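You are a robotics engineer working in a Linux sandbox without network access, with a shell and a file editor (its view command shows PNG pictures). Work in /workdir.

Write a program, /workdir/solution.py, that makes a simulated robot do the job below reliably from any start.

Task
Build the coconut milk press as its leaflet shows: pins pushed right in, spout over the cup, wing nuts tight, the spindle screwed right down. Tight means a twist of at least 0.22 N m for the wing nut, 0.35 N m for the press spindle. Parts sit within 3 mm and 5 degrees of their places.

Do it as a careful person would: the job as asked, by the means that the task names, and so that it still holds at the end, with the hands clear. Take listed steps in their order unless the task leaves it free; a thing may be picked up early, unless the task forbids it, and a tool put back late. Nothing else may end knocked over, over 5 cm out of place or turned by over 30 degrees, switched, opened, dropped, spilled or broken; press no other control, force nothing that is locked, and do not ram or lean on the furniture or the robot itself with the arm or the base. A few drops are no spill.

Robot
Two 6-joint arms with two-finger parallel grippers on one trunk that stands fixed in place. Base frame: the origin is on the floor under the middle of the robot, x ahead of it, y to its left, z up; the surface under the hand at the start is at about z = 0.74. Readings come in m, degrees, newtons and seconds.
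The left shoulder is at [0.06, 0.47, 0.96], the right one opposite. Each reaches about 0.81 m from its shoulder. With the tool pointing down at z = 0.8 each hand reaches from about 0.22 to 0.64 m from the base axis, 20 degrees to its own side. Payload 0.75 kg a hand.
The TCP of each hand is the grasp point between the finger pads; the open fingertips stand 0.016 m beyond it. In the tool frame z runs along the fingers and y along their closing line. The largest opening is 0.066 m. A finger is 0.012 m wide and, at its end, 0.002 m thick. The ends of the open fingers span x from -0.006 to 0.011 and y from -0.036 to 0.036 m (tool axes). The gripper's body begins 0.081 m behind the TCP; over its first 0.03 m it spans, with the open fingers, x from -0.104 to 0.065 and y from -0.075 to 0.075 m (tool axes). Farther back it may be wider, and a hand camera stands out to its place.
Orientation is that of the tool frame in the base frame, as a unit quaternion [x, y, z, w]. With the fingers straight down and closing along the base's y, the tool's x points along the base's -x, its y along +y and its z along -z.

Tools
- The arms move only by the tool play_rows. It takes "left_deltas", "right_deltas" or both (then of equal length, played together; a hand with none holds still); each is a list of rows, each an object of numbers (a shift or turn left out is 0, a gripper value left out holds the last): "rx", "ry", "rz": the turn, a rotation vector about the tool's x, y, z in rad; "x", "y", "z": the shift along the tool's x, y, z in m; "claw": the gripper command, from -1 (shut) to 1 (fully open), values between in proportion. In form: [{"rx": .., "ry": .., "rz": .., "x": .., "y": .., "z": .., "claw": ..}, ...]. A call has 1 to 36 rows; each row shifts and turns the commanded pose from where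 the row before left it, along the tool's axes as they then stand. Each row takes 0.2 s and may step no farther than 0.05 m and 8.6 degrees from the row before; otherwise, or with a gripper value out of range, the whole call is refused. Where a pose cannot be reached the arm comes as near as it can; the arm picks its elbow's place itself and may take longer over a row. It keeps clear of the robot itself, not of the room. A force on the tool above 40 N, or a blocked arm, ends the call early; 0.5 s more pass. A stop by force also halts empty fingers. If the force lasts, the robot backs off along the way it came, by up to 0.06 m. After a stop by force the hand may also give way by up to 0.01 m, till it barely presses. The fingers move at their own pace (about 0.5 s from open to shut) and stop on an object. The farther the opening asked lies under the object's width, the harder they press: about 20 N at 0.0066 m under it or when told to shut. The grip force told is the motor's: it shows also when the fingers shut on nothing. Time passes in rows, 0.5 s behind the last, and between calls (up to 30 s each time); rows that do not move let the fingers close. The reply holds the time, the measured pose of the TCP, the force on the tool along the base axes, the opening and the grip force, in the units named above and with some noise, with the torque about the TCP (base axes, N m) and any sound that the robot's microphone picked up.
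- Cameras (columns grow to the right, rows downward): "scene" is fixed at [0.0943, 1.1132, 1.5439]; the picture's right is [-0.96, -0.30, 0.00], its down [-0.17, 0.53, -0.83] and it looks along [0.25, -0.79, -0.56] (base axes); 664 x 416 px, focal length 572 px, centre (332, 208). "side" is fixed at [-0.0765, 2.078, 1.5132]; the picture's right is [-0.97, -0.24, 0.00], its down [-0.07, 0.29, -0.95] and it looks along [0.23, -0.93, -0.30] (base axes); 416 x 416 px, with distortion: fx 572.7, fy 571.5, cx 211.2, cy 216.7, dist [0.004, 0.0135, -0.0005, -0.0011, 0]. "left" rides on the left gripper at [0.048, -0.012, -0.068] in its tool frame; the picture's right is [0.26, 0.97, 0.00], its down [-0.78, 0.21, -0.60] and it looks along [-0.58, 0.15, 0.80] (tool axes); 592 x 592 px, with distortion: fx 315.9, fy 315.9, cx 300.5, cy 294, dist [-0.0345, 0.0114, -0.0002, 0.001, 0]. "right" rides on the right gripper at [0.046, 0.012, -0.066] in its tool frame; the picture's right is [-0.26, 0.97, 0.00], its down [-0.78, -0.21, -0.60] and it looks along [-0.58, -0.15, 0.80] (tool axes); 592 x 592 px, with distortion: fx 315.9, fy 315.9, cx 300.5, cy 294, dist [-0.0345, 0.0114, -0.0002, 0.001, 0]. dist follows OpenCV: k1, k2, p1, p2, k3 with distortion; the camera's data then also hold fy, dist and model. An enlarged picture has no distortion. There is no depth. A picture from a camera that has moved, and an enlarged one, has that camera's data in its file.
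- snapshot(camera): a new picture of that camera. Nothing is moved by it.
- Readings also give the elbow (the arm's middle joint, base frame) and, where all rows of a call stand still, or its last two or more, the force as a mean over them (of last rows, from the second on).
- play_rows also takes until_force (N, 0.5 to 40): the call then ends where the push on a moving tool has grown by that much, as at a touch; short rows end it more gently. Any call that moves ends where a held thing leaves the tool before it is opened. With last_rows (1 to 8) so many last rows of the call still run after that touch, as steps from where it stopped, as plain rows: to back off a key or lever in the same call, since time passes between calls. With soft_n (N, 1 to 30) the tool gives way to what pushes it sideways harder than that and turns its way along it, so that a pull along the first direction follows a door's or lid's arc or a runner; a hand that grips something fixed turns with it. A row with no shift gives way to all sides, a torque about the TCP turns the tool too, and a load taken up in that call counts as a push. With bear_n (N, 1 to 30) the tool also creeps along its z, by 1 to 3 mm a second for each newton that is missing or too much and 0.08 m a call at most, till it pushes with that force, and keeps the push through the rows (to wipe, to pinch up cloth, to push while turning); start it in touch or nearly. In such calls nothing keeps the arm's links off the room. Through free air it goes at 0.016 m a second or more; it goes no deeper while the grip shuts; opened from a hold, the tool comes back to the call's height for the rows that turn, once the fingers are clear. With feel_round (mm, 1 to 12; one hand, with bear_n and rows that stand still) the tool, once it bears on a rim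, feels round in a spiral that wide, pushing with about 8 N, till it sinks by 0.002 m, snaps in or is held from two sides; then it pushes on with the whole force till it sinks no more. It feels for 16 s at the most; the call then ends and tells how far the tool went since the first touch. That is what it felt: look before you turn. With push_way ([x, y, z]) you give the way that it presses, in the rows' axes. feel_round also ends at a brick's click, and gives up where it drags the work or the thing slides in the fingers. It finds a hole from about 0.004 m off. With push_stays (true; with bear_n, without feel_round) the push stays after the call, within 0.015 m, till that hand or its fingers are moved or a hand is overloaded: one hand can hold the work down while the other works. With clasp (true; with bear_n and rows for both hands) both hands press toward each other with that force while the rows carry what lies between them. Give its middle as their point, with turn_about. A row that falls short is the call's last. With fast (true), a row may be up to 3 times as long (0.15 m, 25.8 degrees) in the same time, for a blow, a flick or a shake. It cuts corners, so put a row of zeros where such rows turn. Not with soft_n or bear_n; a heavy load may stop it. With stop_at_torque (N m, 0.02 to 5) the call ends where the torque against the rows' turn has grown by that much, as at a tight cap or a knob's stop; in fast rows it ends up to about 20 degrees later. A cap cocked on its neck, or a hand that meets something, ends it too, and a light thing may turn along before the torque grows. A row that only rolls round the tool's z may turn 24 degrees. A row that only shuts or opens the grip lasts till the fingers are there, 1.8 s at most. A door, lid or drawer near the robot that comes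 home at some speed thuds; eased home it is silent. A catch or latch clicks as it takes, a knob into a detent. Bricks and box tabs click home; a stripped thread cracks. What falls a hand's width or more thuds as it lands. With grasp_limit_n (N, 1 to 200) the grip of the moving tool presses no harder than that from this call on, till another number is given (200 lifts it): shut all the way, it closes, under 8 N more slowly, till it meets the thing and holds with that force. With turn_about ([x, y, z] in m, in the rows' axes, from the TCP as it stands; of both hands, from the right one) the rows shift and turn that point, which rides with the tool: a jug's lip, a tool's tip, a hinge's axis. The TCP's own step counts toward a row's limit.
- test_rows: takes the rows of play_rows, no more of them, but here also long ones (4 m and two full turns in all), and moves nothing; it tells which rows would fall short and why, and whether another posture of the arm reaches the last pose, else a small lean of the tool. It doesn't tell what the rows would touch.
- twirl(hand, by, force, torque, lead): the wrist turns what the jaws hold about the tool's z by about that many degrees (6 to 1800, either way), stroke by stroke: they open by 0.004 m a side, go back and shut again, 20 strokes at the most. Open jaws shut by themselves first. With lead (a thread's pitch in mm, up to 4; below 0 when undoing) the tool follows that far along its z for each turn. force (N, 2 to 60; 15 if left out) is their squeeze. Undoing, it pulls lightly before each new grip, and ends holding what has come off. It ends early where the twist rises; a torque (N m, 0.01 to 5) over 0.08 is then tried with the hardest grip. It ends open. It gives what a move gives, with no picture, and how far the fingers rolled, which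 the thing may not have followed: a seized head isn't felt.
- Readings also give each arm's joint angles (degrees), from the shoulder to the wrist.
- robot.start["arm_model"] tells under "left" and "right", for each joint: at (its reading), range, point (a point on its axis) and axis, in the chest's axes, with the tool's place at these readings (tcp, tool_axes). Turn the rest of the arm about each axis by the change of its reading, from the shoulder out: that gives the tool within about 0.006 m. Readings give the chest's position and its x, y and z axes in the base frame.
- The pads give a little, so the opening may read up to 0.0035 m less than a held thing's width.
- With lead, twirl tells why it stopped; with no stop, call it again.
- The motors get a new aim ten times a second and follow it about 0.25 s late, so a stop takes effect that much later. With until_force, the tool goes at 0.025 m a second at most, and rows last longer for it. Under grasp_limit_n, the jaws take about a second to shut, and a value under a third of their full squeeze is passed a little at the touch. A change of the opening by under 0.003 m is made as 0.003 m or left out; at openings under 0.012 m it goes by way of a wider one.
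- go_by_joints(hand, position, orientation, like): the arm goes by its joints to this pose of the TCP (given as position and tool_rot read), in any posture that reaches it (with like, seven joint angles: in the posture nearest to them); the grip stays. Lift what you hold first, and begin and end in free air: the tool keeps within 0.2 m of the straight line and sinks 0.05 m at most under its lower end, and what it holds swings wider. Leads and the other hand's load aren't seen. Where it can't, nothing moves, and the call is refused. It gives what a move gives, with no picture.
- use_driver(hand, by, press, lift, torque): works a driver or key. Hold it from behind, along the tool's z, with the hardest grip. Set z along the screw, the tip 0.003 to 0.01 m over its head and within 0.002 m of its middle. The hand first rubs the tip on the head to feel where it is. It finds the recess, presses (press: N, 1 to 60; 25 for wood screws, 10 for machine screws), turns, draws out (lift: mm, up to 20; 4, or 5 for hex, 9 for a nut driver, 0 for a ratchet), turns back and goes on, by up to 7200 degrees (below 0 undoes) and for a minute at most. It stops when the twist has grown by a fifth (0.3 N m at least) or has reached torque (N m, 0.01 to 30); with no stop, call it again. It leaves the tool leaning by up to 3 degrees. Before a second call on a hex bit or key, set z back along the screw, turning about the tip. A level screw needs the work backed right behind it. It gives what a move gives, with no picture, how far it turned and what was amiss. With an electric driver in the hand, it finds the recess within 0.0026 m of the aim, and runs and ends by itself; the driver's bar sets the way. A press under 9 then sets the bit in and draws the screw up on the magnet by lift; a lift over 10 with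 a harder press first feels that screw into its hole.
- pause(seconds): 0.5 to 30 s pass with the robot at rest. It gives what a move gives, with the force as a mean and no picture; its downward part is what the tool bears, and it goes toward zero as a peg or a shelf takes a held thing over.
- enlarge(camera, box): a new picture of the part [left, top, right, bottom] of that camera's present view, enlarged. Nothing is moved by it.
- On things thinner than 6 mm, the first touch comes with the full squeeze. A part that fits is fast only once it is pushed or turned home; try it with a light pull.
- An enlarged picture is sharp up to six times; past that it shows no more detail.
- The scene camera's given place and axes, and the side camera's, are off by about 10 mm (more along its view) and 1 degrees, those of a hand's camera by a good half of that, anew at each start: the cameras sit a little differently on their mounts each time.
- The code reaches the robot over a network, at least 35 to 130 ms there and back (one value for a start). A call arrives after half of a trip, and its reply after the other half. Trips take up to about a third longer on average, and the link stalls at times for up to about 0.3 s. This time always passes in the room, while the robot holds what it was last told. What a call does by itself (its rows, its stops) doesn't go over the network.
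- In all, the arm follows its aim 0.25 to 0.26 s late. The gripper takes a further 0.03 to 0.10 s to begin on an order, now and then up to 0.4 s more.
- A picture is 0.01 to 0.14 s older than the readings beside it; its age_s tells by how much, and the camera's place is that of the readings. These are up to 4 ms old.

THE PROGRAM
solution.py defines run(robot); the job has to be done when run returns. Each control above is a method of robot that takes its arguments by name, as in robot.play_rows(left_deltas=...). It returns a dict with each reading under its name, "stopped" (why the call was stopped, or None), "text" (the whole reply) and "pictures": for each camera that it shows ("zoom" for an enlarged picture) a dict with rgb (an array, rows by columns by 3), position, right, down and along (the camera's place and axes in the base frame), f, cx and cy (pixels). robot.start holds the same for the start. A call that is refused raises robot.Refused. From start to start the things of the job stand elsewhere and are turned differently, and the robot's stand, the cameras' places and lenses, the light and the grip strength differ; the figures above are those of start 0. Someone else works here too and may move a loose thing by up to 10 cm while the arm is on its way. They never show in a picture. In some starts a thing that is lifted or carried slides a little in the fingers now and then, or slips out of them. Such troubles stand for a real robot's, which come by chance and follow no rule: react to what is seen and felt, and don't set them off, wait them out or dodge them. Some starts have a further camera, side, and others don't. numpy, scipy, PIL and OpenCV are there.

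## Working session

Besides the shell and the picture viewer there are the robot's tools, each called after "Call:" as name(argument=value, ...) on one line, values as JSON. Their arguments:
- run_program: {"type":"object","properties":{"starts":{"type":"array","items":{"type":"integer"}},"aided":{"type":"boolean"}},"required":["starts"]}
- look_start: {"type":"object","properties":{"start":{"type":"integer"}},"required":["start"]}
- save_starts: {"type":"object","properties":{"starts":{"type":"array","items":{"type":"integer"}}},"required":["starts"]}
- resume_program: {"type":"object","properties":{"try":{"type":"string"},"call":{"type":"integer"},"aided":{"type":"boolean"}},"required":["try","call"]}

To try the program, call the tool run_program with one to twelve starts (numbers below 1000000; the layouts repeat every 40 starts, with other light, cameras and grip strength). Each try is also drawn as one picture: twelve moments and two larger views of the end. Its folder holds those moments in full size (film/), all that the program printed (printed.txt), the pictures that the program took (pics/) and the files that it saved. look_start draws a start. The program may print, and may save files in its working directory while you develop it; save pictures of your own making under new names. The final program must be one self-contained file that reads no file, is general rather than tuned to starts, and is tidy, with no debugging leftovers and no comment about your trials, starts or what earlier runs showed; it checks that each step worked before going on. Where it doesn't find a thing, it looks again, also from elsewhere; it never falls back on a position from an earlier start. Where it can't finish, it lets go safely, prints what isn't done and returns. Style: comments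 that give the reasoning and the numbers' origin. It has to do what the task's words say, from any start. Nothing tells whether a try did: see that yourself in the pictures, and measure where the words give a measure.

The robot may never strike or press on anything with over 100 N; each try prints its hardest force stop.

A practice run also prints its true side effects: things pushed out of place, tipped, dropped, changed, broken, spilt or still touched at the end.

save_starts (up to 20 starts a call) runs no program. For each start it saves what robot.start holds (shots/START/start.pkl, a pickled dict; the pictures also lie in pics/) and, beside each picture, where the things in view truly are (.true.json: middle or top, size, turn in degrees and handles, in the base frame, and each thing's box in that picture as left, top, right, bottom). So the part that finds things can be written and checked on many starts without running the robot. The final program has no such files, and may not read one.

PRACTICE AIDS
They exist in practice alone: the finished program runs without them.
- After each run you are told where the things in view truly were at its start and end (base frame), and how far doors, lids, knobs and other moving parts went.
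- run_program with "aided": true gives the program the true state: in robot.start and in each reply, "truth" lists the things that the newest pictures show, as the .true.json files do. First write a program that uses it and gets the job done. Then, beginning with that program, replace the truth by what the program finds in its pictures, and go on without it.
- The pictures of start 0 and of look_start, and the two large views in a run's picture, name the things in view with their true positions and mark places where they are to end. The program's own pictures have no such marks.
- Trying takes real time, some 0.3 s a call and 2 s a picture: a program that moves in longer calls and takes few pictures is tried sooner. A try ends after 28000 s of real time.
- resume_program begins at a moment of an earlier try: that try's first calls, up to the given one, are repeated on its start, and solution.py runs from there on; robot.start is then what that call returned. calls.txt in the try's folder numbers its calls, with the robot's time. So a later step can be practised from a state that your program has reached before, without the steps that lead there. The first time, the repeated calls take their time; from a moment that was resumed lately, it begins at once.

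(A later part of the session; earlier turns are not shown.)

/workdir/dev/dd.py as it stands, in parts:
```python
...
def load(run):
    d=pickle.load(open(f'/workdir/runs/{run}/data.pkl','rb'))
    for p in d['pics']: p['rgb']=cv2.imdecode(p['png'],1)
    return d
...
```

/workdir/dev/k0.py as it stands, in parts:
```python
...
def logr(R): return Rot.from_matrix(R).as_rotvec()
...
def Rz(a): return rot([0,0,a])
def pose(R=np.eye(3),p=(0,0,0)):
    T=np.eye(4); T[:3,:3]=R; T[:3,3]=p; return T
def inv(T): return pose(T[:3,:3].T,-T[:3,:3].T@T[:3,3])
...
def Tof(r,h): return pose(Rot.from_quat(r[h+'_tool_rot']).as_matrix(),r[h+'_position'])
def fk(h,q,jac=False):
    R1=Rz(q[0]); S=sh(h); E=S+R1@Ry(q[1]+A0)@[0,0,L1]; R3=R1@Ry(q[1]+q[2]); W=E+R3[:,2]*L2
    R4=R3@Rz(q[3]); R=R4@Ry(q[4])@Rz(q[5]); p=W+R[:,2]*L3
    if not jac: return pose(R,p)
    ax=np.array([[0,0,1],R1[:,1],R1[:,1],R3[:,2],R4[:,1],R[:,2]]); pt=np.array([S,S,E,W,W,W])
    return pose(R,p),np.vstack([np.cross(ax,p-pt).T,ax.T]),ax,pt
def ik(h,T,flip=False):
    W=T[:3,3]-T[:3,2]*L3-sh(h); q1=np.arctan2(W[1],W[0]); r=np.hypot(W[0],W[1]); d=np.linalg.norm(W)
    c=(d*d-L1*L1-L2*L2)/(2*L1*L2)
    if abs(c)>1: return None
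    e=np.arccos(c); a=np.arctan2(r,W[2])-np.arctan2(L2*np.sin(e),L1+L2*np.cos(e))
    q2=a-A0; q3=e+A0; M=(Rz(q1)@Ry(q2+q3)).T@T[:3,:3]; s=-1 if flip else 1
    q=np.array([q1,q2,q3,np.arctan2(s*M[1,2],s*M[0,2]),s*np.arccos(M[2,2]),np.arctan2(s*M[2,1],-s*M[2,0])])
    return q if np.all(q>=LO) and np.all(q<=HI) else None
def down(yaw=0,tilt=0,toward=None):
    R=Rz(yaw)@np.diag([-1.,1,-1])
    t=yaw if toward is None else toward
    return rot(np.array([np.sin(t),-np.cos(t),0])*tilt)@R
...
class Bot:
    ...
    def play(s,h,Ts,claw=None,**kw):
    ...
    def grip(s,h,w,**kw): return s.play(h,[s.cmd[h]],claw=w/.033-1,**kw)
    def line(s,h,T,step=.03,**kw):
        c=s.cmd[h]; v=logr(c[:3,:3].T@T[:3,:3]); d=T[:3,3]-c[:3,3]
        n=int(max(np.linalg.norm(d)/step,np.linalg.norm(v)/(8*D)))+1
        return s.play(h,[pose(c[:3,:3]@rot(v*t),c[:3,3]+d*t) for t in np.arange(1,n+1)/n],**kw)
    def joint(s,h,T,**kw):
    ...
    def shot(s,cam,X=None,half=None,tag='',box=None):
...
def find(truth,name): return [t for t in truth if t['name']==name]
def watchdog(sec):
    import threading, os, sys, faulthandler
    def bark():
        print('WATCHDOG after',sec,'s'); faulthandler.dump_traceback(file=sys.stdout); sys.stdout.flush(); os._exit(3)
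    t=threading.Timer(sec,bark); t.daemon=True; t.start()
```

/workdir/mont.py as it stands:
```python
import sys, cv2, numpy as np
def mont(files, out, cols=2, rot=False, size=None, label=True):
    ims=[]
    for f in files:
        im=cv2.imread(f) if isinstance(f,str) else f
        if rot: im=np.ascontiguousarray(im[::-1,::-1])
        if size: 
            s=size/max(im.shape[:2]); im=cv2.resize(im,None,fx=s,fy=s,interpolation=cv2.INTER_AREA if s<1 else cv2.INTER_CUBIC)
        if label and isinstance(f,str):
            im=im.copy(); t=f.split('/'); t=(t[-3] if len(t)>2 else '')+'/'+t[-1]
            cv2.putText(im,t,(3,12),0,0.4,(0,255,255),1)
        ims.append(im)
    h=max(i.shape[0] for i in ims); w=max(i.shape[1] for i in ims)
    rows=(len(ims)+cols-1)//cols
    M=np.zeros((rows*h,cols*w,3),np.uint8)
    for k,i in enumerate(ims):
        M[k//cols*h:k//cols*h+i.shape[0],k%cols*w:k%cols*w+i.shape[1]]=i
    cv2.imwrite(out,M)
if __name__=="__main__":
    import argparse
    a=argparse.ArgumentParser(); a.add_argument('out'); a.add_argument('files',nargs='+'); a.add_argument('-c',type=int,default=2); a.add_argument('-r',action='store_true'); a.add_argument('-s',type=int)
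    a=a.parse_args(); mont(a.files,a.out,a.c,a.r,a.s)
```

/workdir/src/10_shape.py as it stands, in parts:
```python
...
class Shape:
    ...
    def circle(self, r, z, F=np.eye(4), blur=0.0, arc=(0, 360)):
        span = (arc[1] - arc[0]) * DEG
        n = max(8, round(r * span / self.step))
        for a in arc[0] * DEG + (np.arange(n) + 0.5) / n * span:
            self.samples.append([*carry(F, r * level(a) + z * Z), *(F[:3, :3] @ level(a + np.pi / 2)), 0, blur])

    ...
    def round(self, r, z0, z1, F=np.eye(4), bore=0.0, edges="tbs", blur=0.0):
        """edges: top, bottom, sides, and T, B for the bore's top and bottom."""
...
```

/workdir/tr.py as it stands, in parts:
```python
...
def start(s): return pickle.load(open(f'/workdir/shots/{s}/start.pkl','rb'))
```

```bash
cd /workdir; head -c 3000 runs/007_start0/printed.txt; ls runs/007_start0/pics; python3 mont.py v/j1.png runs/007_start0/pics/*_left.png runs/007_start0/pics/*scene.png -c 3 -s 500
```

```text
over cmd [0.5435 0.1475 0.87  ] at [0.5428 0.1456 0.87  ] F [-12.5, 8.4, -1.4] M [0.02, -0.07, 0.1] w 0.0659 None
STOP stopped in row 13 (left hand): the force on the tool changed by as much as was asked; the commanded pose now lies on the row's line, as far along as the tool got
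touch cmd [0.5435 0.1475 0.74  ] at [0.5462 0.1442 0.7667] F [7.2, -4.8, 2.6] M [0.05, 0.18, -0.03] w 0.0659 stopped in row 13 (left hand): the force on the tool changed by as much as was asked; the commanded pose now lies on the row's line, as far along as the tool got
time_s: 11.4
left_position: [0.5462, 0.1442, 0.7667]
left_tool_rot: [0.747, 0.665, -0.003, 0.004]
left_contact_force: [7.2, -4.8, 2.6]
left_moment: [0.05, 0.18, -0.03]
left_grip_width: 0.0659
left_grasp_force: 0.1
left_joint angles: [33.7, 62.8, 0.0, 42.1, 0.5, 74.7, -63.1]
left_elbow: [0.305, 0.3071, 1.0441]
right_position: [0.331, -0.4199, 1.0489]
right_tool_rot: [0.001, 1.0, 0.007, -0.002]
right_contact_force: [0.7, -0.2, -0.4]
right_moment: [-0.08, 0.02, -0.07]
right_grip_width: 0.0659
right_grasp_force: 0.0
right_joint angles: [9.9, -15.7, 0.0, 108.8, 0.8, 86.9, 9.9]
right_elbow: [0.037, -0.474, 1.265]
left joints allow a turn about the tool's z of: [110.0, -230.0]
chest position: [-0.0, -0.0, 0.96]
chest axes: [[1.0, 0.0, 0.0001], [0.0, 1.0, 0.0], [-0.0001, 0.0, 1.0]]
stopped in row 13 (left hand): the force on the tool changed by as much as was asked; the commanded pose now lies on the row's line, as far along as the tool got
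still cmd [0.5462 0.1442 0.7667] at [0.5461 0.1442 0.7667] F [6.1, -3.8, 2.0] M [0.12, 0.16, -0.05] w 0.0659 None
up8 cmd [0.5462 0.1442 0.7747] at [0.5445 0.1453 0.7668] F [7.6, -5.5, -1.7] M [-0.01, -0.05, 0.0] w 0.0659 None
shut cmd [0.5462 0.1442 0.7747] at [0.5437 0.1461 0.7682] F [-2.0, 1.4, -1.0] M [-0.01, -0.09, 0.03] w 0.0 None
drag cmd [0.5262 0.1442 0.7747] at [0.5265 0.1476 0.7666] F [11.5, -7.9, -1.9] M [0.05, 0.06, -0.02] w 0.0 None
drag cmd [0.5062 0.1442 0.7747] at [0.5072 0.1477 0.7674] F [10.1, -6.9, -3.4] M [0.07, 0.04, -0.08] w 0.0 None
drag cmd [0.4862 0.1442 0.7747] at [0.4876 0.1467 0.7682] F [9.0, -6.0, -2.8] M [0.02, 0.05, -0.08] w 0.0 None
drag cmd [0.4662 0.1442 0.7747] at [0.4678 0.1466 0.7684] F [7.1, -5.4, -3.6] M [0.01, 0.03, -0.09] w 0.0 None
[{'name': 'press base', 'centre': [0.564, 0.033, 0.768], 'size': [0.204, 0.196, 0.056], 'yaw': -98.0, 'tilt': 0, 'foot_top_z': [0.74, 0.796]}]
turn cmd [0.4662 0.1442 0.7747] at [0.4673 0.1463 0.7688] F [5.4, -3.7, -3.0] M [0.06, -0.01, -0.05] w 0.0 None
[{'name': 'press base', 'centre': [0.564, 0.033, 0.768], 'size': [0.204, 0.196, 0.056], 'yaw': -98.0, 'tilt': 0, 'foot_top_z': [0.74, 0.796]}]
lift cmd [0.4662 0.1442 0.7847] at [0.4669 0.1463 0.7779] F [6.4, -4.4, -2.7] M [-0.05, -0.06, -0.08] w 0.0 None
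lift cmd [0.4662 0.1442 0.7947] at [0.4661 0.1469 0.7869] F [4.6, -3.0, -3.8] M [0.0, -0.08, -0.08] w 0.0 None
lift cmd [0.4662 0.1442 0.8047] at [0.4651 0.1473 0.7962] F [4.0, -2.4, -2.7] M [0.0, -0.07, -000_left.json
000_left.png
000_right.json
000_right.png
000_scene.json
000_scene.png
000_side.json
000_side.png
005_left.json
005_left.png
011_left.json
011_left.png
017_scene.json
017_scene.png
019_scene.json
019_scene.png
024_scene.json
024_scene.png
```

View /workdir/v/j1.png

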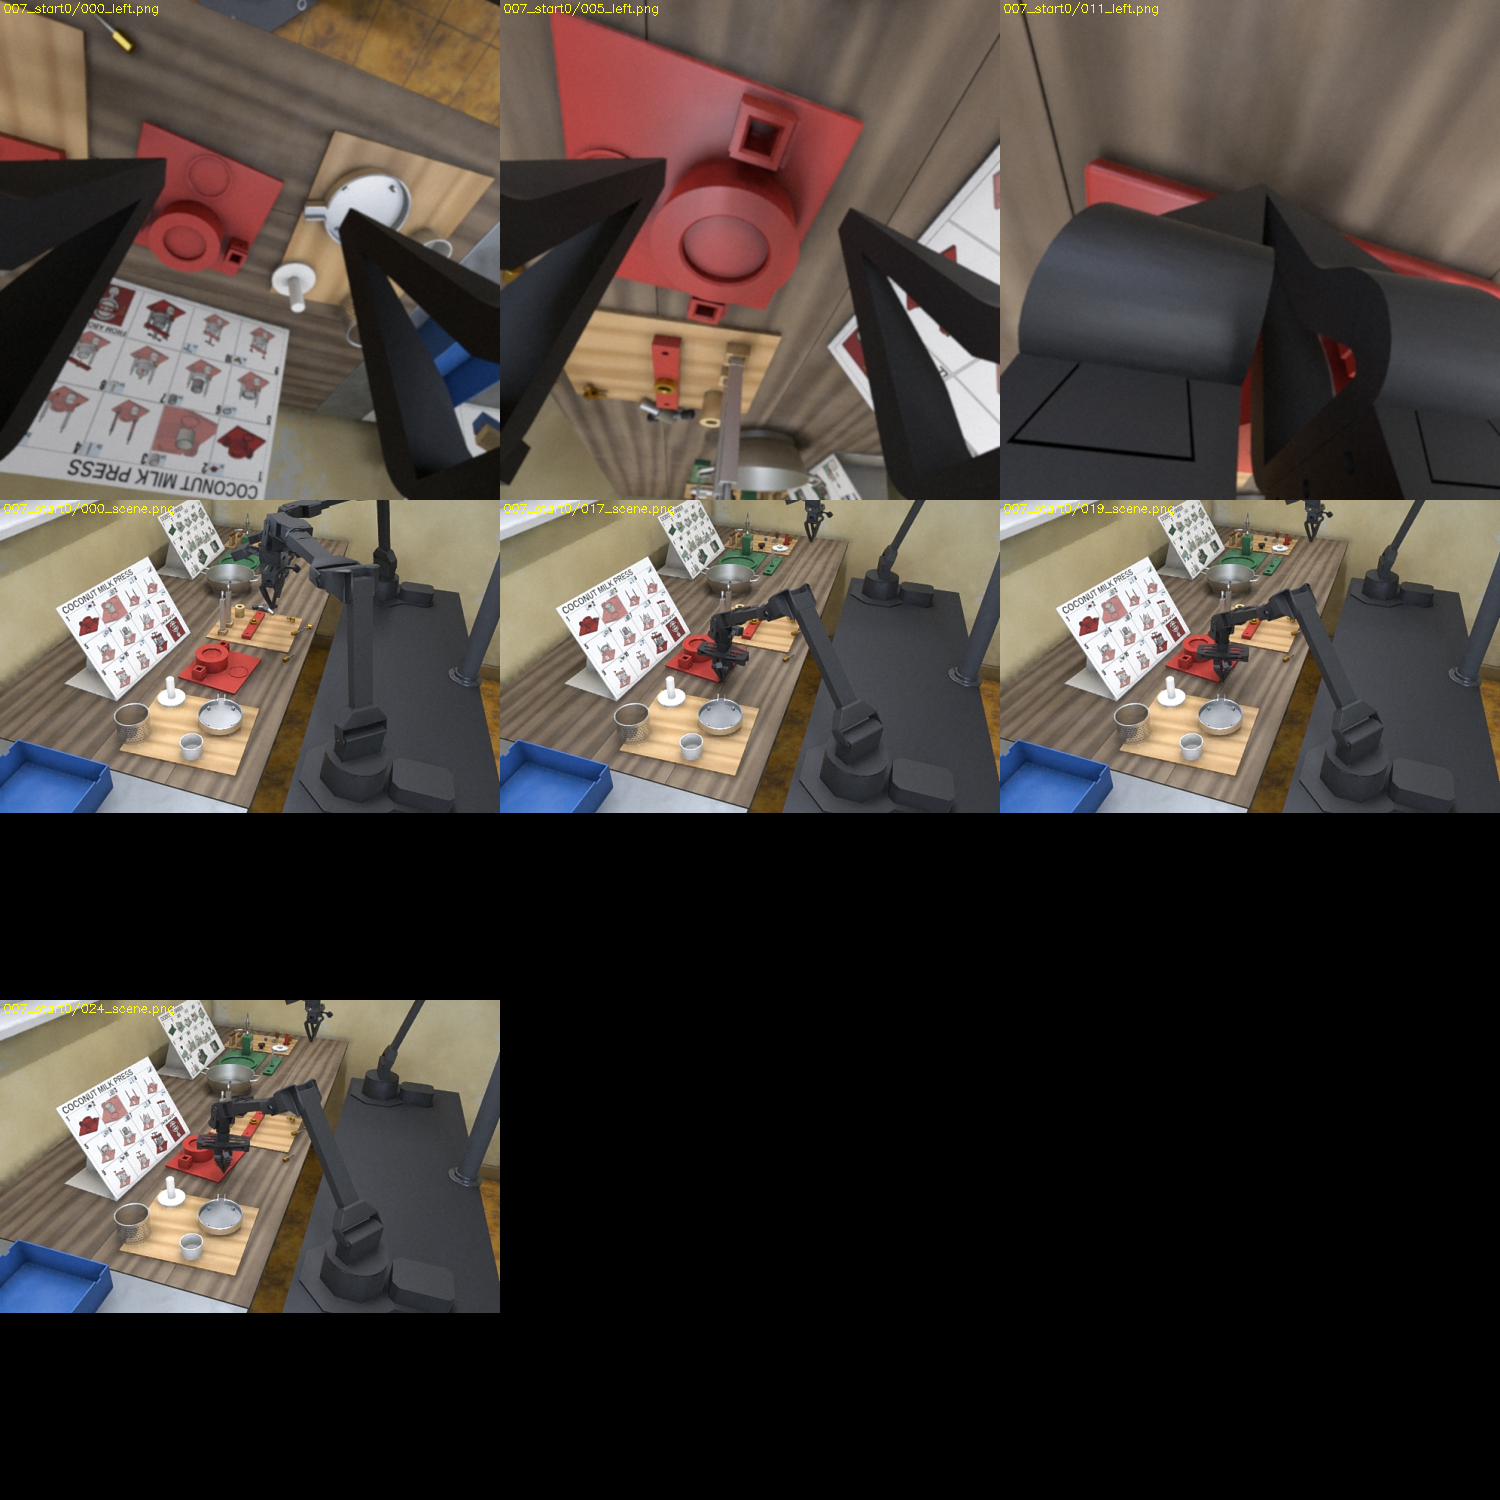

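```bash
cd /workdir; cat > solution.py <<'E'
import sys; sys.path.append('/workdir/dev')
from k0 import *
def run(robot):
    watchdog(500)
    b=Bot(robot); tr=robot.start['truth']
    tr=tr['things'] if isinstance(tr,dict) else tr
    h='left'
    def say(t): 
        r=b.last; print(t,'cmd',b.cmd[h][:3,3],'at',np.array(r[h+'_position']),'F',r[h+'_contact_force'],'M',r[h+'_moment'],'w',r[h+'_grip_width'])
    def base(cam='scene'):
        B=find(b.shot(cam)['truth'],'press base')[0]; print(B['centre'],B['yaw'],B['tilt']); return B
    b.joint('right',pose(down(0),[.33,-.42,1.05]))
    B=find(tr,'press base')[0]
    for k in range(2):
        yaw=(B['yaw']+90)*D
        O=np.array([*B['centre'][:2],.74])+Rz(yaw)@[.032,0,0]
        S=O+Rz(yaw)@[0,.08,.03]
        R=down(yaw-90*D)
        b.joint(h,pose(R,S+[0,0,.07])); b.play(h,[b.cmd[h]])
        B=base(h)
    b.line(h,pose(R,S+[0,0,.008]),step=.01); say('down')
    b.grip(h,0); say('shut')
    for k in range(4):
        T=b.cmd[h]; b.line(h,pose(T[:3,:3],T[:3,3]+[-.03,0,0]),step=.01); say('drag')
    base()
    T=b.cmd[h]; b.line(h,pose(Rz(.3)@T[:3,:3],T[:3,3])); say('turn')
    base()
    for k in range(4):
        T=b.cmd[h]; b.line(h,pose(T[:3,:3],T[:3,3]+[0,0,.015]),step=.01); say('lift')
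    base()
    T=b.cmd[h]; b.line(h,pose(T[:3,:3],T[:3,3]+[0,0,-.06]),step=.01); say('down')
    r=robot.twirl(hand=h,by=100); print(r['text'][-300:])
    base()
    b.grip(h,.066);T=b.cmd[h]; b.line(h,pose(T[:3,:3],T[:3,3]+[0,0,.15]))
E
```

```text
(no output)
```

Call:
run_program(starts=[0], aided=true)

```text
start 0: the program ran to its end; ended at 57 s after 26 calls; force stops 0; side effects: none; picture: runs/008_start0/film.png
truly, at the start (base frame, m): press base middle [0.502, 0.072, 0.768], turned -97.0 degrees; white milk cup middle [0.441, 0.435, 0.767], turned -168.0 degrees; drip pan middle [0.419, 0.294, 0.763], turned 19.0 degrees; press basket middle [0.61, 0.42, 0.78], turned -53.0 degrees; press plunger middle [0.58, 0.264, 0.785], turned -107.0 degrees; press post middle [0.57, -0.13, 0.831], turned -90.0 degrees; locking pin middle [0.31, -0.06, 0.747], turned 154.0 degrees; press post middle [0.57, -0.19, 0.831], turned -90.0 degrees; locking pin middle [0.315, -0.219, 0.755], turned 138.0 degrees; press crosshead middle [0.48, -0.215, 0.761], turned -90.0 degrees; wing nut middle [0.287, -0.287, 0.748], turned 81.0 degrees; wing nut middle [0.358, -0.303, 0.756], turned 132.0 degrees; press spindle middle [0.461, -0.351, 0.755], turned 40.0 degrees; press frame board middle [0.47, -0.215, 0.765], turned -90.0 degrees; press basket board middle [0.473, 0.353, 0.744], turned -87.0 degrees
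truly, at the end (base frame, m): press base middle [0.428, 0.065, 0.768], turned -68.0 degrees; white milk cup middle [0.441, 0.435, 0.767], turned -168.0 degrees; drip pan middle [0.419, 0.294, 0.763], turned 19.0 degrees; press basket middle [0.61, 0.42, 0.78], turned -53.0 degrees; press plunger middle [0.58, 0.264, 0.785], turned -107.0 degrees; press post middle [0.57, -0.13, 0.831], turned -90.0 degrees; locking pin middle [0.31, -0.06, 0.747], turned 154.0 degrees; press post middle [0.57, -0.19, 0.831], turned -90.0 degrees; locking pin middle [0.315, -0.219, 0.755], turned 138.0 degrees; press crosshead middle [0.48, -0.215, 0.761], turned -90.0 degrees; wing nut middle [0.287, -0.287, 0.748], turned 81.0 degrees; wing nut middle [0.358, -0.303, 0.756], turned 132.0 degrees; press spindle middle [0.461, -0.351, 0.755], turned 40.0 degrees; press basket board middle [0.473, 0.353, 0.744], turned -87.0 degrees; press leaflet middle [0.802, 0.098, 0.873], turned -96.0 degrees; press frame board middle [0.47, -0.215, 0.765], turned -90.0 degrees
[0.502, 0.072, 0.768] -97.0 0
[0.502, 0.072, 0.768] -97.0 0
down cmd [0.5435 0.1475 0.778 ] at [0.5465 0.1442 0.7835] F [1.9, -1.7, 2.8] M [0.07, 0.04, 0.04] w 0.0659
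shut cmd [0.5435 0.1475 0.778 ] at [0.5448 0.1449 0.7813] F [6.7, -5.3, 7.9] M [0.03, 0.28, -0.13] w 0.0367
drag cmd [0.5135 0.1475 0.778 ] at [0.5306 0.156  0.7766] F [19.7, -7.9, 1.2] M [0.06, 0.17, 0.08] w 0.0367
drag cmd [0.4835 0.1475 0.778 ] at [0.5077 0.1674 0.773 ] F [18.5, -4.9, -0.5] M [-0.1, 0.12, 0.32] w 0.0374
drag cmd [0.4535 0.1475 0.778 ] at [0.4797 0.1737 0.77  ] F [16.1, -0.4, 1.0] M [0.04, 0.09, 0.21] w 0.0382
drag cmd [0.4235 0.1475 0.778 ] at [0.4489 0.1752 0.7674] F [14.5, 1.4, -0.3] M [0.06, 0.08, 0.22] w 0.0385
[0.44, 0.076, 0.768] -73.0 0
turn cmd [0.4235 0.1475 0.778 ] at [0.4415 0.1687 0.7681] F [10.4, 3.2, -0.9] M [0.18, -0.12, -0.05] w 0.0367
[0.437, 0.073, 0.768] -71.0 0
lift cmd [0.4235 0.1475 0.793 ] at [0.4314 0.1657 0.7696] F [11.3, -2.4, -9.1] M [0.07, -0.31, 0.16] w 0.0374
lift cmd [0.4235 0.1475 0.808 ] at [0.4278 0.1639 0.7824] F [8.1, -1.8, -10.8] M [0.06, -0.27, 0.14] w 0.0378
lift cmd [0.4235 0.1475 0.823 ] at [0.4233 0.1627 0.7946] F [3.4, -0.1, -16.8] M [0.04, -0.24, 0.2] w 0.0378
lift cmd [0.4235 0.1475 0.838 ] at [0.4212 0.1613 0.8089] F [3.8, -0.6, -16.9] M [0.12, -0.2, 0.15] w 0.0378
[0.426, 0.064, 0.785] -65.0 11
down cmd [0.4235 0.1475 0.778 ] at [0.4281 0.1616 0.7817] F [-7.3, 9.9, 9.7] M [0.37, 0.07, 0.18] w 0.0374
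 109.0, 0.9, 87.0, 9.9]
right_elbow: [0.0351, -0.474, 1.2649]
chest position: [0.0001, -0.0, 0.96]
chest axes: [[1.0, 0.0, 0.0], [0.0, 1.0, 0.0], [0.0, 0.0, 1.0]]
stopped: the force on the tool changed by as much as was asked; the commanded pose is now the measured one
fingers rolled: 8.0
strokes: 1
[0.428, 0.065, 0.768] -68.0 0
```

```bash
cd /workdir; cat > solution.py <<'E'
import sys; sys.path.append('/workdir/dev')
from k0 import *
def run(robot):
    watchdog(700); t0=time.time()
    b=Bot(robot); out=[]
    H=('left','right')
    def both(Q,**kw):
        rows={h:[] for h in H}
        for h in H:
            for q in Q[h]:
                T=fk(h,q); d=inv(b.cmd[h])@T; v=logr(d[:3,:3]); b.cmd[h]=T
                rows[h].append({k:float(x) for k,x in zip(('x','y','z','rx','ry','rz'),[*d[:3,3],*v])})
        b.last=r=robot.play_rows(left_deltas=rows['left'],right_deltas=rows['right'])
        return {k:v for k,v in r.items() if k not in('pictures','text')}
    P={'left':pose(down(-30*D),[.47,.2,.93]),'right':pose(down(60*D,20*D,20*D),[.33,-.3,.95])}
    for h in H: b.joint(h,P[h])
    q0={h:ik(h,P[h]) for h in H}
    for o in np.r_[np.arange(0,2.01,.25),np.arange(1.75,-2.01,-.25),np.arange(-1.75,2.01,.25),2,2,2,2,0,0,0,-2,0,2,0,-1,0,1,0,-.7,0,.7,0]:
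        out.append(('step',o,dict(b.cmd),both({h:[q0[h]+o*D] for h in H})))
    out.append(('pause',0,dict(b.cmd),{k:v for k,v in robot.pause(seconds=10).items() if k!='pictures'}))
    for n,(a,k) in enumerate(((2,.75),(2,.85),(3,.8),(1.5,.85))):
        both({h:[q0[h]+(-1)**n*3*D]*2 for h in H})
        out.append(('dither',n,dict(b.cmd),both({h:[q0[h]+a*D*(-k)**i for i in range(10)]+[q0[h]] for h in H})))
        both({h:[q0[h]+(-1)**n*3*D]*2 for h in H})
        out.append(('dither2',n,dict(b.cmd),both({h:[q0[h]+a*D*(-k)**(i//2) for i in range(20)]+[q0[h]] for h in H})))
    pickle.dump((q0,out),open('data.pkl','wb')); print('wall',time.time()-t0)
E
```

```text
(no output)
```

Call:
run_program(starts=[0,4,7,10])

```text
start 0: the program crashed; ended at 63 s after 64 calls; force stops 0; side effects: none; picture: runs/009_start0/film.png
truly, at the start (base frame, m): press base middle [0.502, 0.072, 0.768], turned -97.0 degrees; white milk cup middle [0.441, 0.435, 0.767], turned -168.0 degrees; drip pan middle [0.419, 0.294, 0.763], turned 19.0 degrees; press basket middle [0.61, 0.42, 0.78], turned -53.0 degrees; press plunger middle [0.58, 0.264, 0.785], turned -107.0 degrees; press post middle [0.57, -0.13, 0.831], turned -90.0 degrees; locking pin middle [0.31, -0.06, 0.747], turned 154.0 degrees; press post middle [0.57, -0.19, 0.831], turned -90.0 degrees; locking pin middle [0.315, -0.219, 0.755], turned 138.0 degrees; press crosshead middle [0.48, -0.215, 0.761], turned -90.0 degrees; wing nut middle [0.287, -0.287, 0.748], turned 81.0 degrees; wing nut middle [0.358, -0.303, 0.756], turned 132.0 degrees; press spindle middle [0.461, -0.351, 0.755], turned 40.0 degrees; press frame board middle [0.47, -0.215, 0.765], turned -90.0 degrees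; press basket board middle [0.473, 0.353, 0.744], turned -87.0 degrees
truly, at the end (base frame, m): press base middle [0.502, 0.072, 0.768], turned -97.0 degrees; white milk cup middle [0.441, 0.435, 0.767], turned -168.0 degrees; drip pan middle [0.419, 0.294, 0.763], turned 19.0 degrees; press basket middle [0.61, 0.42, 0.78], turned -53.0 degrees; press plunger middle [0.58, 0.264, 0.785], turned -107.0 degrees; press post middle [0.57, -0.13, 0.831], turned -90.0 degrees; locking pin middle [0.31, -0.06, 0.747], turned 154.0 degrees; press post middle [0.57, -0.19, 0.831], turned -90.0 degrees; locking pin middle [0.315, -0.219, 0.755], turned 138.0 degrees; press crosshead middle [0.48, -0.215, 0.761], turned -90.0 degrees; wing nut middle [0.287, -0.287, 0.748], turned 81.0 degrees; wing nut middle [0.358, -0.303, 0.756], turned 132.0 degrees; press spindle middle [0.461, -0.351, 0.755], turned 40.0 degrees; press basket board middle [0.473, 0.353, 0.744], turned -87.0 degrees; press frame board middle [0.47, -0.215, 0.765], turned -90.0 degrees; press leaflet middle [0.802, 0.098, 0.873], turned -96.0 degrees
Traceback (most recent call last):
  File "solution.py", line 22, in run
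    both({h:[q0[h]+(-1)**n*3*D]*2 for h in H})
    ~~~~^^^^^^^^^^^^^^^^^^^^^^^^^^^^^^^^^^^^^^
  File "solution.py", line 13, in both
    b.last=r=robot.play_rows(left_deltas=rows['left'],right_deltas=rows['right'])
             ~~~~~~~~~~~~~~~^^^^^^^^^^^^^^^^^^^^^^^^^^^^^^^^^^^^^^^^^^^^^^^^^^^^^
Refused: row 1 steps farther than a row can; nothing moved

start 4: the program crashed; ended at 65 s after 64 calls; force stops 0; side effects: none; picture: runs/009_start4/film.png
truly, at the start (base frame, m): press base middle [0.481, 0.071, 0.768], turned -108.0 degrees; white milk cup middle [0.457, 0.504, 0.764], turned 18.0 degrees; drip pan middle [0.359, 0.316, 0.763], turned -76.0 degrees; press basket middle [0.548, 0.438, 0.78], turned 79.0 degrees; press plunger middle [0.762, 0.365, 0.777], turned -115.0 degrees; press post middle [0.585, -0.128, 0.831], turned -87.0 degrees; locking pin middle [0.315, -0.108, 0.747], turned -42.0 degrees; press post middle [0.588, -0.188, 0.831], turned -87.0 degrees; locking pin middle [0.368, -0.228, 0.755], turned -158.0 degrees; press crosshead middle [0.5, -0.219, 0.761], turned -87.0 degrees; wing nut middle [0.34, -0.353, 0.749], turned 56.0 degrees; wing nut middle [0.437, -0.334, 0.756], turned 150.0 degrees; press spindle middle [0.578, -0.274, 0.793], turned -87.0 degrees; press basket board middle [0.469, 0.358, 0.744], turned -96.0 degrees; press frame board middle [0.49, -0.219, 0.765], turned -87.0 degrees
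truly, at the end (base frame, m): press base middle [0.481, 0.071, 0.768], turned -108.0 degrees; white milk cup middle [0.457, 0.504, 0.764], turned 18.0 degrees; drip pan middle [0.359, 0.316, 0.763], turned -76.0 degrees; press basket middle [0.548, 0.438, 0.78], turned 79.0 degrees; press plunger middle [0.762, 0.365, 0.777], turned -115.0 degrees; press post middle [0.585, -0.128, 0.831], turned -87.0 degrees; locking pin middle [0.315, -0.108, 0.747], turned -42.0 degrees; press post middle [0.588, -0.188, 0.831], turned -87.0 degrees; locking pin middle [0.368, -0.228, 0.755], turned -158.0 degrees; press crosshead middle [0.5, -0.219, 0.761], turned -87.0 degrees; wing nut middle [0.34, -0.353, 0.749], turned 56.0 degrees; wing nut middle [0.437, -0.334, 0.756], turned 150.0 degrees; press spindle middle [0.578, -0.274, 0.793], turned -87.0 degrees; press basket board middle [0.469, 0.358, 0.744], turned -96.0 degrees; press frame board middle [0.49, -0.219, 0.765], turned -87.0 degrees; press leaflet middle [0.784, 0.066, 0.873], turned -89.0 degrees
Traceback (most recent call last):
  File "solution.py", line 22, in run
    both({h:[q0[h]+(-1)**n*3*D]*2 for h in H})
    ~~~~^^^^^^^^^^^^^^^^^^^^^^^^^^^^^^^^^^^^^^
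  File "solution.py", line 13, in both
    b.last=r=robot.play_rows(left_deltas=rows['left'],right_deltas=rows['right'])
             ~~~~~~~~~~~~~~~^^^^^^^^^^^^^^^^^^^^^^^^^^^^^^^^^^^^^^^^^^^^^^^^^^^^^
Refused: row 1 steps farther than a row can; nothing moved

start 7: the program crashed; ended at 63 s after 64 calls; force stops 0; side effects: none; picture: runs/009_start7/film.png
truly, at the start (base frame, m): press base middle [0.432, 0.056, 0.768], turned -93.0 degrees; white milk cup middle [0.275, 0.464, 0.767], turned -144.0 degrees; drip pan middle [0.421, 0.293, 0.763], turned -167.0 degrees; press basket middle [0.558, 0.377, 0.78], turned 95.0 degrees; press plunger middle [0.583, 0.258, 0.783], turned -118.0 degrees; press post middle [0.52, -0.13, 0.831], turned -90.0 degrees; locking pin middle [0.326, -0.13, 0.755], turned -90.0 degrees; press post middle [0.52, -0.19, 0.831], turned -90.0 degrees; locking pin middle [0.326, -0.19, 0.755], turned -90.0 degrees; press crosshead middle [0.43, -0.215, 0.761], turned -90.0 degrees; wing nut middle [0.282, -0.247, 0.756], turned -15.0 degrees; wing nut middle [0.362, -0.367, 0.748], turned -41.0 degrees; press spindle middle [0.555, -0.313, 0.76], turned -16.0 degrees; press frame board middle [0.42, -0.215, 0.765], turned -90.0 degrees; press basket board middle [0.42, 0.377, 0.744], turned -90.0 degrees; press leaflet middle [0.756, 0.053, 0.873], turned -90.0 degrees
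truly, at the end (base frame, m): press base middle [0.432, 0.056, 0.768], turned -93.0 degrees; white milk cup middle [0.275, 0.464, 0.767], turned -144.0 degrees; drip pan middle [0.421, 0.293, 0.763], turned -167.0 degrees; press basket middle [0.558, 0.377, 0.78], turned 95.0 degrees; press plunger middle [0.583, 0.258, 0.783], turned -118.0 degrees; press post middle [0.52, -0.13, 0.831], turned -90.0 degrees; locking pin middle [0.326, -0.13, 0.755], turned -90.0 degrees; press post middle [0.52, -0.19, 0.831], turned -90.0 degrees; locking pin middle [0.326, -0.19, 0.755], turned -90.0 degrees; press crosshead middle [0.43, -0.215, 0.761], turned -90.0 degrees; wing nut middle [0.282, -0.247, 0.756], turned -15.0 degrees; wing nut middle [0.362, -0.367, 0.748], turned -41.0 degrees; press spindle middle [0.555, -0.313, 0.76], turned -16.0 degrees; press frame board middle [0.42, -0.215, 0.765], turned -90.0 degrees; press basket board middle [0.42, 0.377, 0.744], turned -90.0 degrees; press leaflet middle [0.756, 0.053, 0.873], turned -90.0 degrees
Traceback (most recent call last):
  File "solution.py", line 22, in run
    both({h:[q0[h]+(-1)**n*3*D]*2 for h in H})
    ~~~~^^^^^^^^^^^^^^^^^^^^^^^^^^^^^^^^^^^^^^
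  File "solution.py", line 13, in both
    b.last=r=robot.play_rows(left_deltas=rows['left'],right_deltas=rows['right'])
             ~~~~~~~~~~~~~~~^^^^^^^^^^^^^^^^^^^^^^^^^^^^^^^^^^^^^^^^^^^^^^^^^^^^^
Refused: row 1 steps farther than a row can; nothing moved

start 10: the program crashed; ended at 67 s after 64 calls; force stops 0; side effects: none; picture: runs/009_start10/film.png
truly, at the start (base frame, m): press base middle [0.498, -0.043, 0.768], turned -84.0 degrees; white milk cup middle [0.323, 0.346, 0.767], turned -26.0 degrees; drip pan middle [0.584, 0.211, 0.763], turned -141.0 degrees; press basket middle [0.473, 0.385, 0.777], turned 21.0 degrees; press plunger middle [0.327, -0.079, 0.777], turned -174.0 degrees; press post middle [0.579, -0.265, 0.831], turned -88.0 degrees; locking pin middle [0.404, -0.288, 0.755], turned -171.0 degrees; press post middle [0.581, -0.325, 0.831], turned -88.0 degrees; locking pin middle [0.383, -0.36, 0.755], turned -114.0 degrees; press crosshead middle [0.491, -0.353, 0.761], turned -88.0 degrees; wing nut middle [0.358, -0.527, 0.748], turned 140.0 degrees; wing nut middle [0.428, -0.424, 0.759], turned -88.0 degrees; press spindle middle [0.617, -0.47, 0.762], turned 38.0 degrees; press basket board middle [0.47, 0.225, 0.744], turned -90.0 degrees; press frame board middle [0.481, -0.353, 0.765], turned -88.0 degrees
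truly, at the end (base frame, m): press base middle [0.498, -0.043, 0.768], turned -84.0 degrees; white milk cup middle [0.323, 0.346, 0.767], turned -26.0 degrees; drip pan middle [0.584, 0.211, 0.763], turned -141.0 degrees; press basket middle [0.473, 0.385, 0.777], turned 21.0 degrees; press plunger middle [0.327, -0.079, 0.777], turned -174.0 degrees; press post middle [0.579, -0.265, 0.831], turned -88.0 degrees; locking pin middle [0.404, -0.288, 0.755], turned -171.0 degrees; press post middle [0.581, -0.325, 0.831], turned -88.0 degrees; locking pin middle [0.383, -0.36, 0.755], turned -114.0 degrees; press crosshead middle [0.491, -0.353, 0.761], turned -88.0 degrees; wing nut middle [0.358, -0.527, 0.748], turned 140.0 degrees; wing nut middle [0.428, -0.424, 0.759], turned -88.0 degrees; press spindle middle [0.617, -0.47, 0.762], turned 38.0 degrees; press basket board middle [0.47, 0.225, 0.744], turned -90.0 degrees; press frame board middle [0.481, -0.353, 0.765], turned -88.0 degrees; press leaflet middle [0.796, -0.062, 0.873], turned -90.0 degrees
Traceback (most recent call last):
  File "solution.py", line 22, in run
    both({h:[q0[h]+(-1)**n*3*D]*2 for h in H})
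    ~~~~^^^^^^^^^^^^^^^^^^^^^^^^^^^^^^^^^^^^^^
  File "solution.py", line 13, in both
    b.last=r=robot.play_rows(left_deltas=rows['left'],right_deltas=rows['right'])
             ~~~~~~~~~~~~~~~^^^^^^^^^^^^^^^^^^^^^^^^^^^^^^^^^^^^^^^^^^^^^^^^^^^^^
Refused: row 1 steps farther than a row can; nothing moved
```

```bash
cd /workdir; python3 - <<'E'
s=open('solution.py').read()
s=s.replace("""                rows[h].append({k:float(x) for k,x in zip(('x','y','z','rx','ry','rz'),[*d[:3,3],*v])})
        b.last=r=robot.play_rows(left_deltas=rows['left'],right_deltas=rows['right'])""","""                rows[h].append({k:float(x) for k,x in zip(('x','y','z','rx','ry','rz'),[*d[:3,3],*v])})
        try: b.last=r=robot.play_rows(left_deltas=rows['left'],right_deltas=rows['right'])
        except robot.Refused: b.last=r=robot.play_rows(left_deltas=rows['left'],right_deltas=rows['right'],fast=True)""")
s=s.replace("(-1)**n*3*D]*2","(-1)**n*2*D]*2").replace("((2,.75),(2,.85),(3,.8),(1.5,.85))","((1.2,.75),(1.2,.85),(.8,.8),(1.,.9))")
s=s.replace("    out.append(('pause'","    pickle.dump((q0,out),open('data.pkl','wb'))\n    out.append(('pause'")
open('solution.py','w').write(s)
E
```

```text
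(no output)
```

Call:
run_program(starts=[0,7])

```text
start 0: the program ran to its end; ended at 102 s after 83 calls; force stops 0; side effects: none; picture: runs/010_start0/film.png
truly, at the start (base frame, m): press base middle [0.502, 0.072, 0.768], turned -97.0 degrees; white milk cup middle [0.441, 0.435, 0.767], turned -168.0 degrees; drip pan middle [0.419, 0.294, 0.763], turned 19.0 degrees; press basket middle [0.61, 0.42, 0.78], turned -53.0 degrees; press plunger middle [0.58, 0.264, 0.785], turned -107.0 degrees; press post middle [0.57, -0.13, 0.831], turned -90.0 degrees; locking pin middle [0.31, -0.06, 0.747], turned 154.0 degrees; press post middle [0.57, -0.19, 0.831], turned -90.0 degrees; locking pin middle [0.315, -0.219, 0.755], turned 138.0 degrees; press crosshead middle [0.48, -0.215, 0.761], turned -90.0 degrees; wing nut middle [0.287, -0.287, 0.748], turned 81.0 degrees; wing nut middle [0.358, -0.303, 0.756], turned 132.0 degrees; press spindle middle [0.461, -0.351, 0.755], turned 40.0 degrees; press frame board middle [0.47, -0.215, 0.765], turned -90.0 degrees; press basket board middle [0.473, 0.353, 0.744], turned -87.0 degrees
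truly, at the end (base frame, m): press base middle [0.502, 0.072, 0.768], turned -97.0 degrees; white milk cup middle [0.441, 0.435, 0.767], turned -168.0 degrees; drip pan middle [0.419, 0.294, 0.763], turned 19.0 degrees; press basket middle [0.61, 0.42, 0.78], turned -53.0 degrees; press plunger middle [0.58, 0.264, 0.785], turned -107.0 degrees; press post middle [0.57, -0.13, 0.831], turned -90.0 degrees; locking pin middle [0.31, -0.06, 0.747], turned 154.0 degrees; press post middle [0.57, -0.19, 0.831], turned -90.0 degrees; locking pin middle [0.315, -0.219, 0.755], turned 138.0 degrees; press crosshead middle [0.48, -0.215, 0.761], turned -90.0 degrees; wing nut middle [0.287, -0.287, 0.748], turned 81.0 degrees; wing nut middle [0.358, -0.303, 0.756], turned 132.0 degrees; press spindle middle [0.461, -0.351, 0.755], turned 40.0 degrees; press basket board middle [0.473, 0.353, 0.744], turned -87.0 degrees; press frame board middle [0.47, -0.215, 0.765], turned -90.0 degrees; press leaflet middle [0.802, 0.098, 0.873], turned -96.0 degrees
wall 65.91106247901917

start 7: the program ran to its end; ended at 102 s after 83 calls; force stops 0; side effects: none; picture: runs/010_start7/film.png
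truly, at the start (base frame, m): press base middle [0.432, 0.056, 0.768], turned -93.0 degrees; white milk cup middle [0.275, 0.464, 0.767], turned -144.0 degrees; drip pan middle [0.421, 0.293, 0.763], turned -167.0 degrees; press basket middle [0.558, 0.377, 0.78], turned 95.0 degrees; press plunger middle [0.583, 0.258, 0.783], turned -118.0 degrees; press post middle [0.52, -0.13, 0.831], turned -90.0 degrees; locking pin middle [0.326, -0.13, 0.755], turned -90.0 degrees; press post middle [0.52, -0.19, 0.831], turned -90.0 degrees; locking pin middle [0.326, -0.19, 0.755], turned -90.0 degrees; press crosshead middle [0.43, -0.215, 0.761], turned -90.0 degrees; wing nut middle [0.282, -0.247, 0.756], turned -15.0 degrees; wing nut middle [0.362, -0.367, 0.748], turned -41.0 degrees; press spindle middle [0.555, -0.313, 0.76], turned -16.0 degrees; press frame board middle [0.42, -0.215, 0.765], turned -90.0 degrees; press basket board middle [0.42, 0.377, 0.744], turned -90.0 degrees; press leaflet middle [0.756, 0.053, 0.873], turned -90.0 degrees
truly, at the end (base frame, m): press base middle [0.432, 0.056, 0.768], turned -93.0 degrees; white milk cup middle [0.275, 0.464, 0.767], turned -144.0 degrees; drip pan middle [0.421, 0.293, 0.763], turned -167.0 degrees; press basket middle [0.558, 0.377, 0.78], turned 95.0 degrees; press plunger middle [0.583, 0.258, 0.783], turned -118.0 degrees; press post middle [0.52, -0.13, 0.831], turned -90.0 degrees; locking pin middle [0.326, -0.13, 0.755], turned -90.0 degrees; press post middle [0.52, -0.19, 0.831], turned -90.0 degrees; locking pin middle [0.326, -0.19, 0.755], turned -90.0 degrees; press crosshead middle [0.43, -0.215, 0.761], turned -90.0 degrees; wing nut middle [0.282, -0.247, 0.756], turned -15.0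 degrees; wing nut middle [0.362, -0.367, 0.748], turned -41.0 degrees; press spindle middle [0.555, -0.313, 0.76], turned -16.0 degrees; press frame board middle [0.42, -0.215, 0.765], turned -90.0 degrees; press basket board middle [0.42, 0.377, 0.744], turned -90.0 degrees; press leaflet middle [0.756, 0.053, 0.873], turned -90.0 degrees
wall 68.49682235717773
```

```bash
cd /workdir; cat > dev/fr.py <<'E'
from k0 import *
import sys,glob
import cv2
ims=[]
for f in sorted(glob.glob('../runs/010_*/data.pkl')):
    q0,out=pickle.load(open(f,'rb'))
    for h in ('left','right'):
        print(f,h,q0[h]/D)
        row=[]
        Q=np.array([(ik(h,Tof(r,h))-q0[h])/D for k,o,c,r in out]); O=np.array([o for k,o,c,r in out]); K=[k for k,*_ in out]
        for j in range(6):
            im=np.full((300,300,3),255,np.uint8); cv2.line(im,(0,300),(300,0),(200,200,200)); cv2.line(im,(150,0),(150,300),(220,220,220)); cv2.line(im,(0,150),(300,150),(220,220,220))
            pts=[(int(150+60*o),int(150-60*q[j])) for o,q,k in zip(O,Q,K) if k=='step']
            for i,(a,b) in enumerate(zip(pts,pts[1:])): cv2.line(im,a,b,(0,0,200) if i<44 else (200,150,0),1,cv2.LINE_AA); cv2.circle(im,b,2,(0,0,0),-1)
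            row.append(im)
        ims.append(np.hstack(row))
        for i,k in enumerate(K):
            if k!='step' or K[i+1]!='step': print('  ',k,Q[i].round(2))
cv2.imwrite('../v/j2.png',np.vstack(ims))
E
cd dev; python3 fr.py
```

```text
../runs/010_start0/data.pkl left [-33.3664  28.9618  73.303    0.      77.7352  -3.3664]
   step [ 0.35  0.37  0.4  -0.44  0.18  0.35]
   pause [ 0.26  0.45 -0.11 -0.48  0.35  0.38]
   dither [-0.07  0.56  0.43 -0.52 -0.19  0.2 ]
   dither2 [ 0.09  0.61 -0.18 -0.56 -0.24  0.34]
   dither [ 0.01  0.04 -0.24 -0.48 -0.2   0.38]
   dither2 [ 0.09  0.5   0.12 -0.52 -0.18  0.33]
   dither [-0.09  0.83  0.16 -0.52  0.17  0.15]
   dither2 [-0.07  0.47 -0.22 -0.59  0.04  0.33]
   dither [ 0.07 -0.12  0.04 -0.45 -0.07  0.44]
   dither2 [ 0.07  0.64 -0.23 -0.7   0.21  0.24]
../runs/010_start0/data.pkl right [ 35.4688 -14.8228 130.0178  -7.3216  45.7094 -20.2962]
   step [ 0.13  0.33  0.47  0.05 -0.34 -0.15]
   pause [ 0.18  0.15  0.38 -0.02 -0.29  0.02]
   dither [-0.26 -0.17  0.58  0.35 -0.82 -0.5 ]
   dither2 [ 0.09 -0.1   0.25  0.21 -0.39  0.04]
   dither [-0.21 -0.15  0.33  0.34 -0.35 -0.23]
   dither2 [-0.19 -0.17  0.38  0.37 -0.5  -0.48]
   dither [-0.14 -0.11  0.43  0.51 -0.39 -0.35]
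   dither2 [-0.06 -0.16  0.38  0.27 -0.49 -0.13]
   dither [-0.05 -0.25  0.35  0.25 -0.48 -0.11]
   dither2 [ 0.04 -0.16  0.24 -0.01 -0.32 -0.14]
../runs/010_start7/data.pkl left [-33.3664  28.9618  73.303    0.      77.7352  -3.3664]
   step [ 0.4   0.17  0.58 -0.44 -0.17  0.62]
   pause [ 0.25  0.21  0.34 -0.52 -0.11  0.63]
   dither [-0.2   0.37  0.12 -0.67  0.01  0.21]
   dither2 [ 0.24  0.16  0.15 -0.44 -0.09  0.24]
   dither [ 0.14  0.19 -0.12 -0.59  0.22  0.28]
   dither2 [ 0.06  0.57  0.12 -0.56 -0.51  0.32]
   dither [-0.01  0.99 -0.05 -0.55 -0.03  0.38]
   dither2 [-0.05  0.27  0.19 -0.74 -0.1   0.27]
   dither [ 0.01 -0.07  0.19 -0.71 -0.23  0.29]
   dither2 [-0.01 -0.05  0.22 -0.67 -0.39  0.26]
../runs/010_start7/data.pkl right [ 35.4688 -14.8228 130.0178  -7.3216  45.7094 -20.2962]
   step [ 0.27  0.14  0.66  0.39 -0.25  0.2 ]
   pause [ 0.18  0.02  0.5   0.26 -0.31  0.02]
   dither [ 0.29 -0.05  0.46 -0.11 -0.26  0.33]
   dither2 [ 0.12  0.1   0.3  -0.31 -0.46  0.55]
   dither [ 0.17  0.11  0.27 -0.11 -0.59  0.07]
   dither2 [-0.08  0.05  0.17  0.11 -0.71 -0.2 ]
   dither [-0.08  0.11  0.51  0.02 -0.28  0.16]
   dither2 [-0.03  0.04  0.09 -0.1  -0.47  0.21]
   dither [ 0.04 -0.1   0.25  0.03 -0.63  0.05]
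   dither2 [ 0.   -0.14  0.03  0.32 -0.17 -0.29]
```

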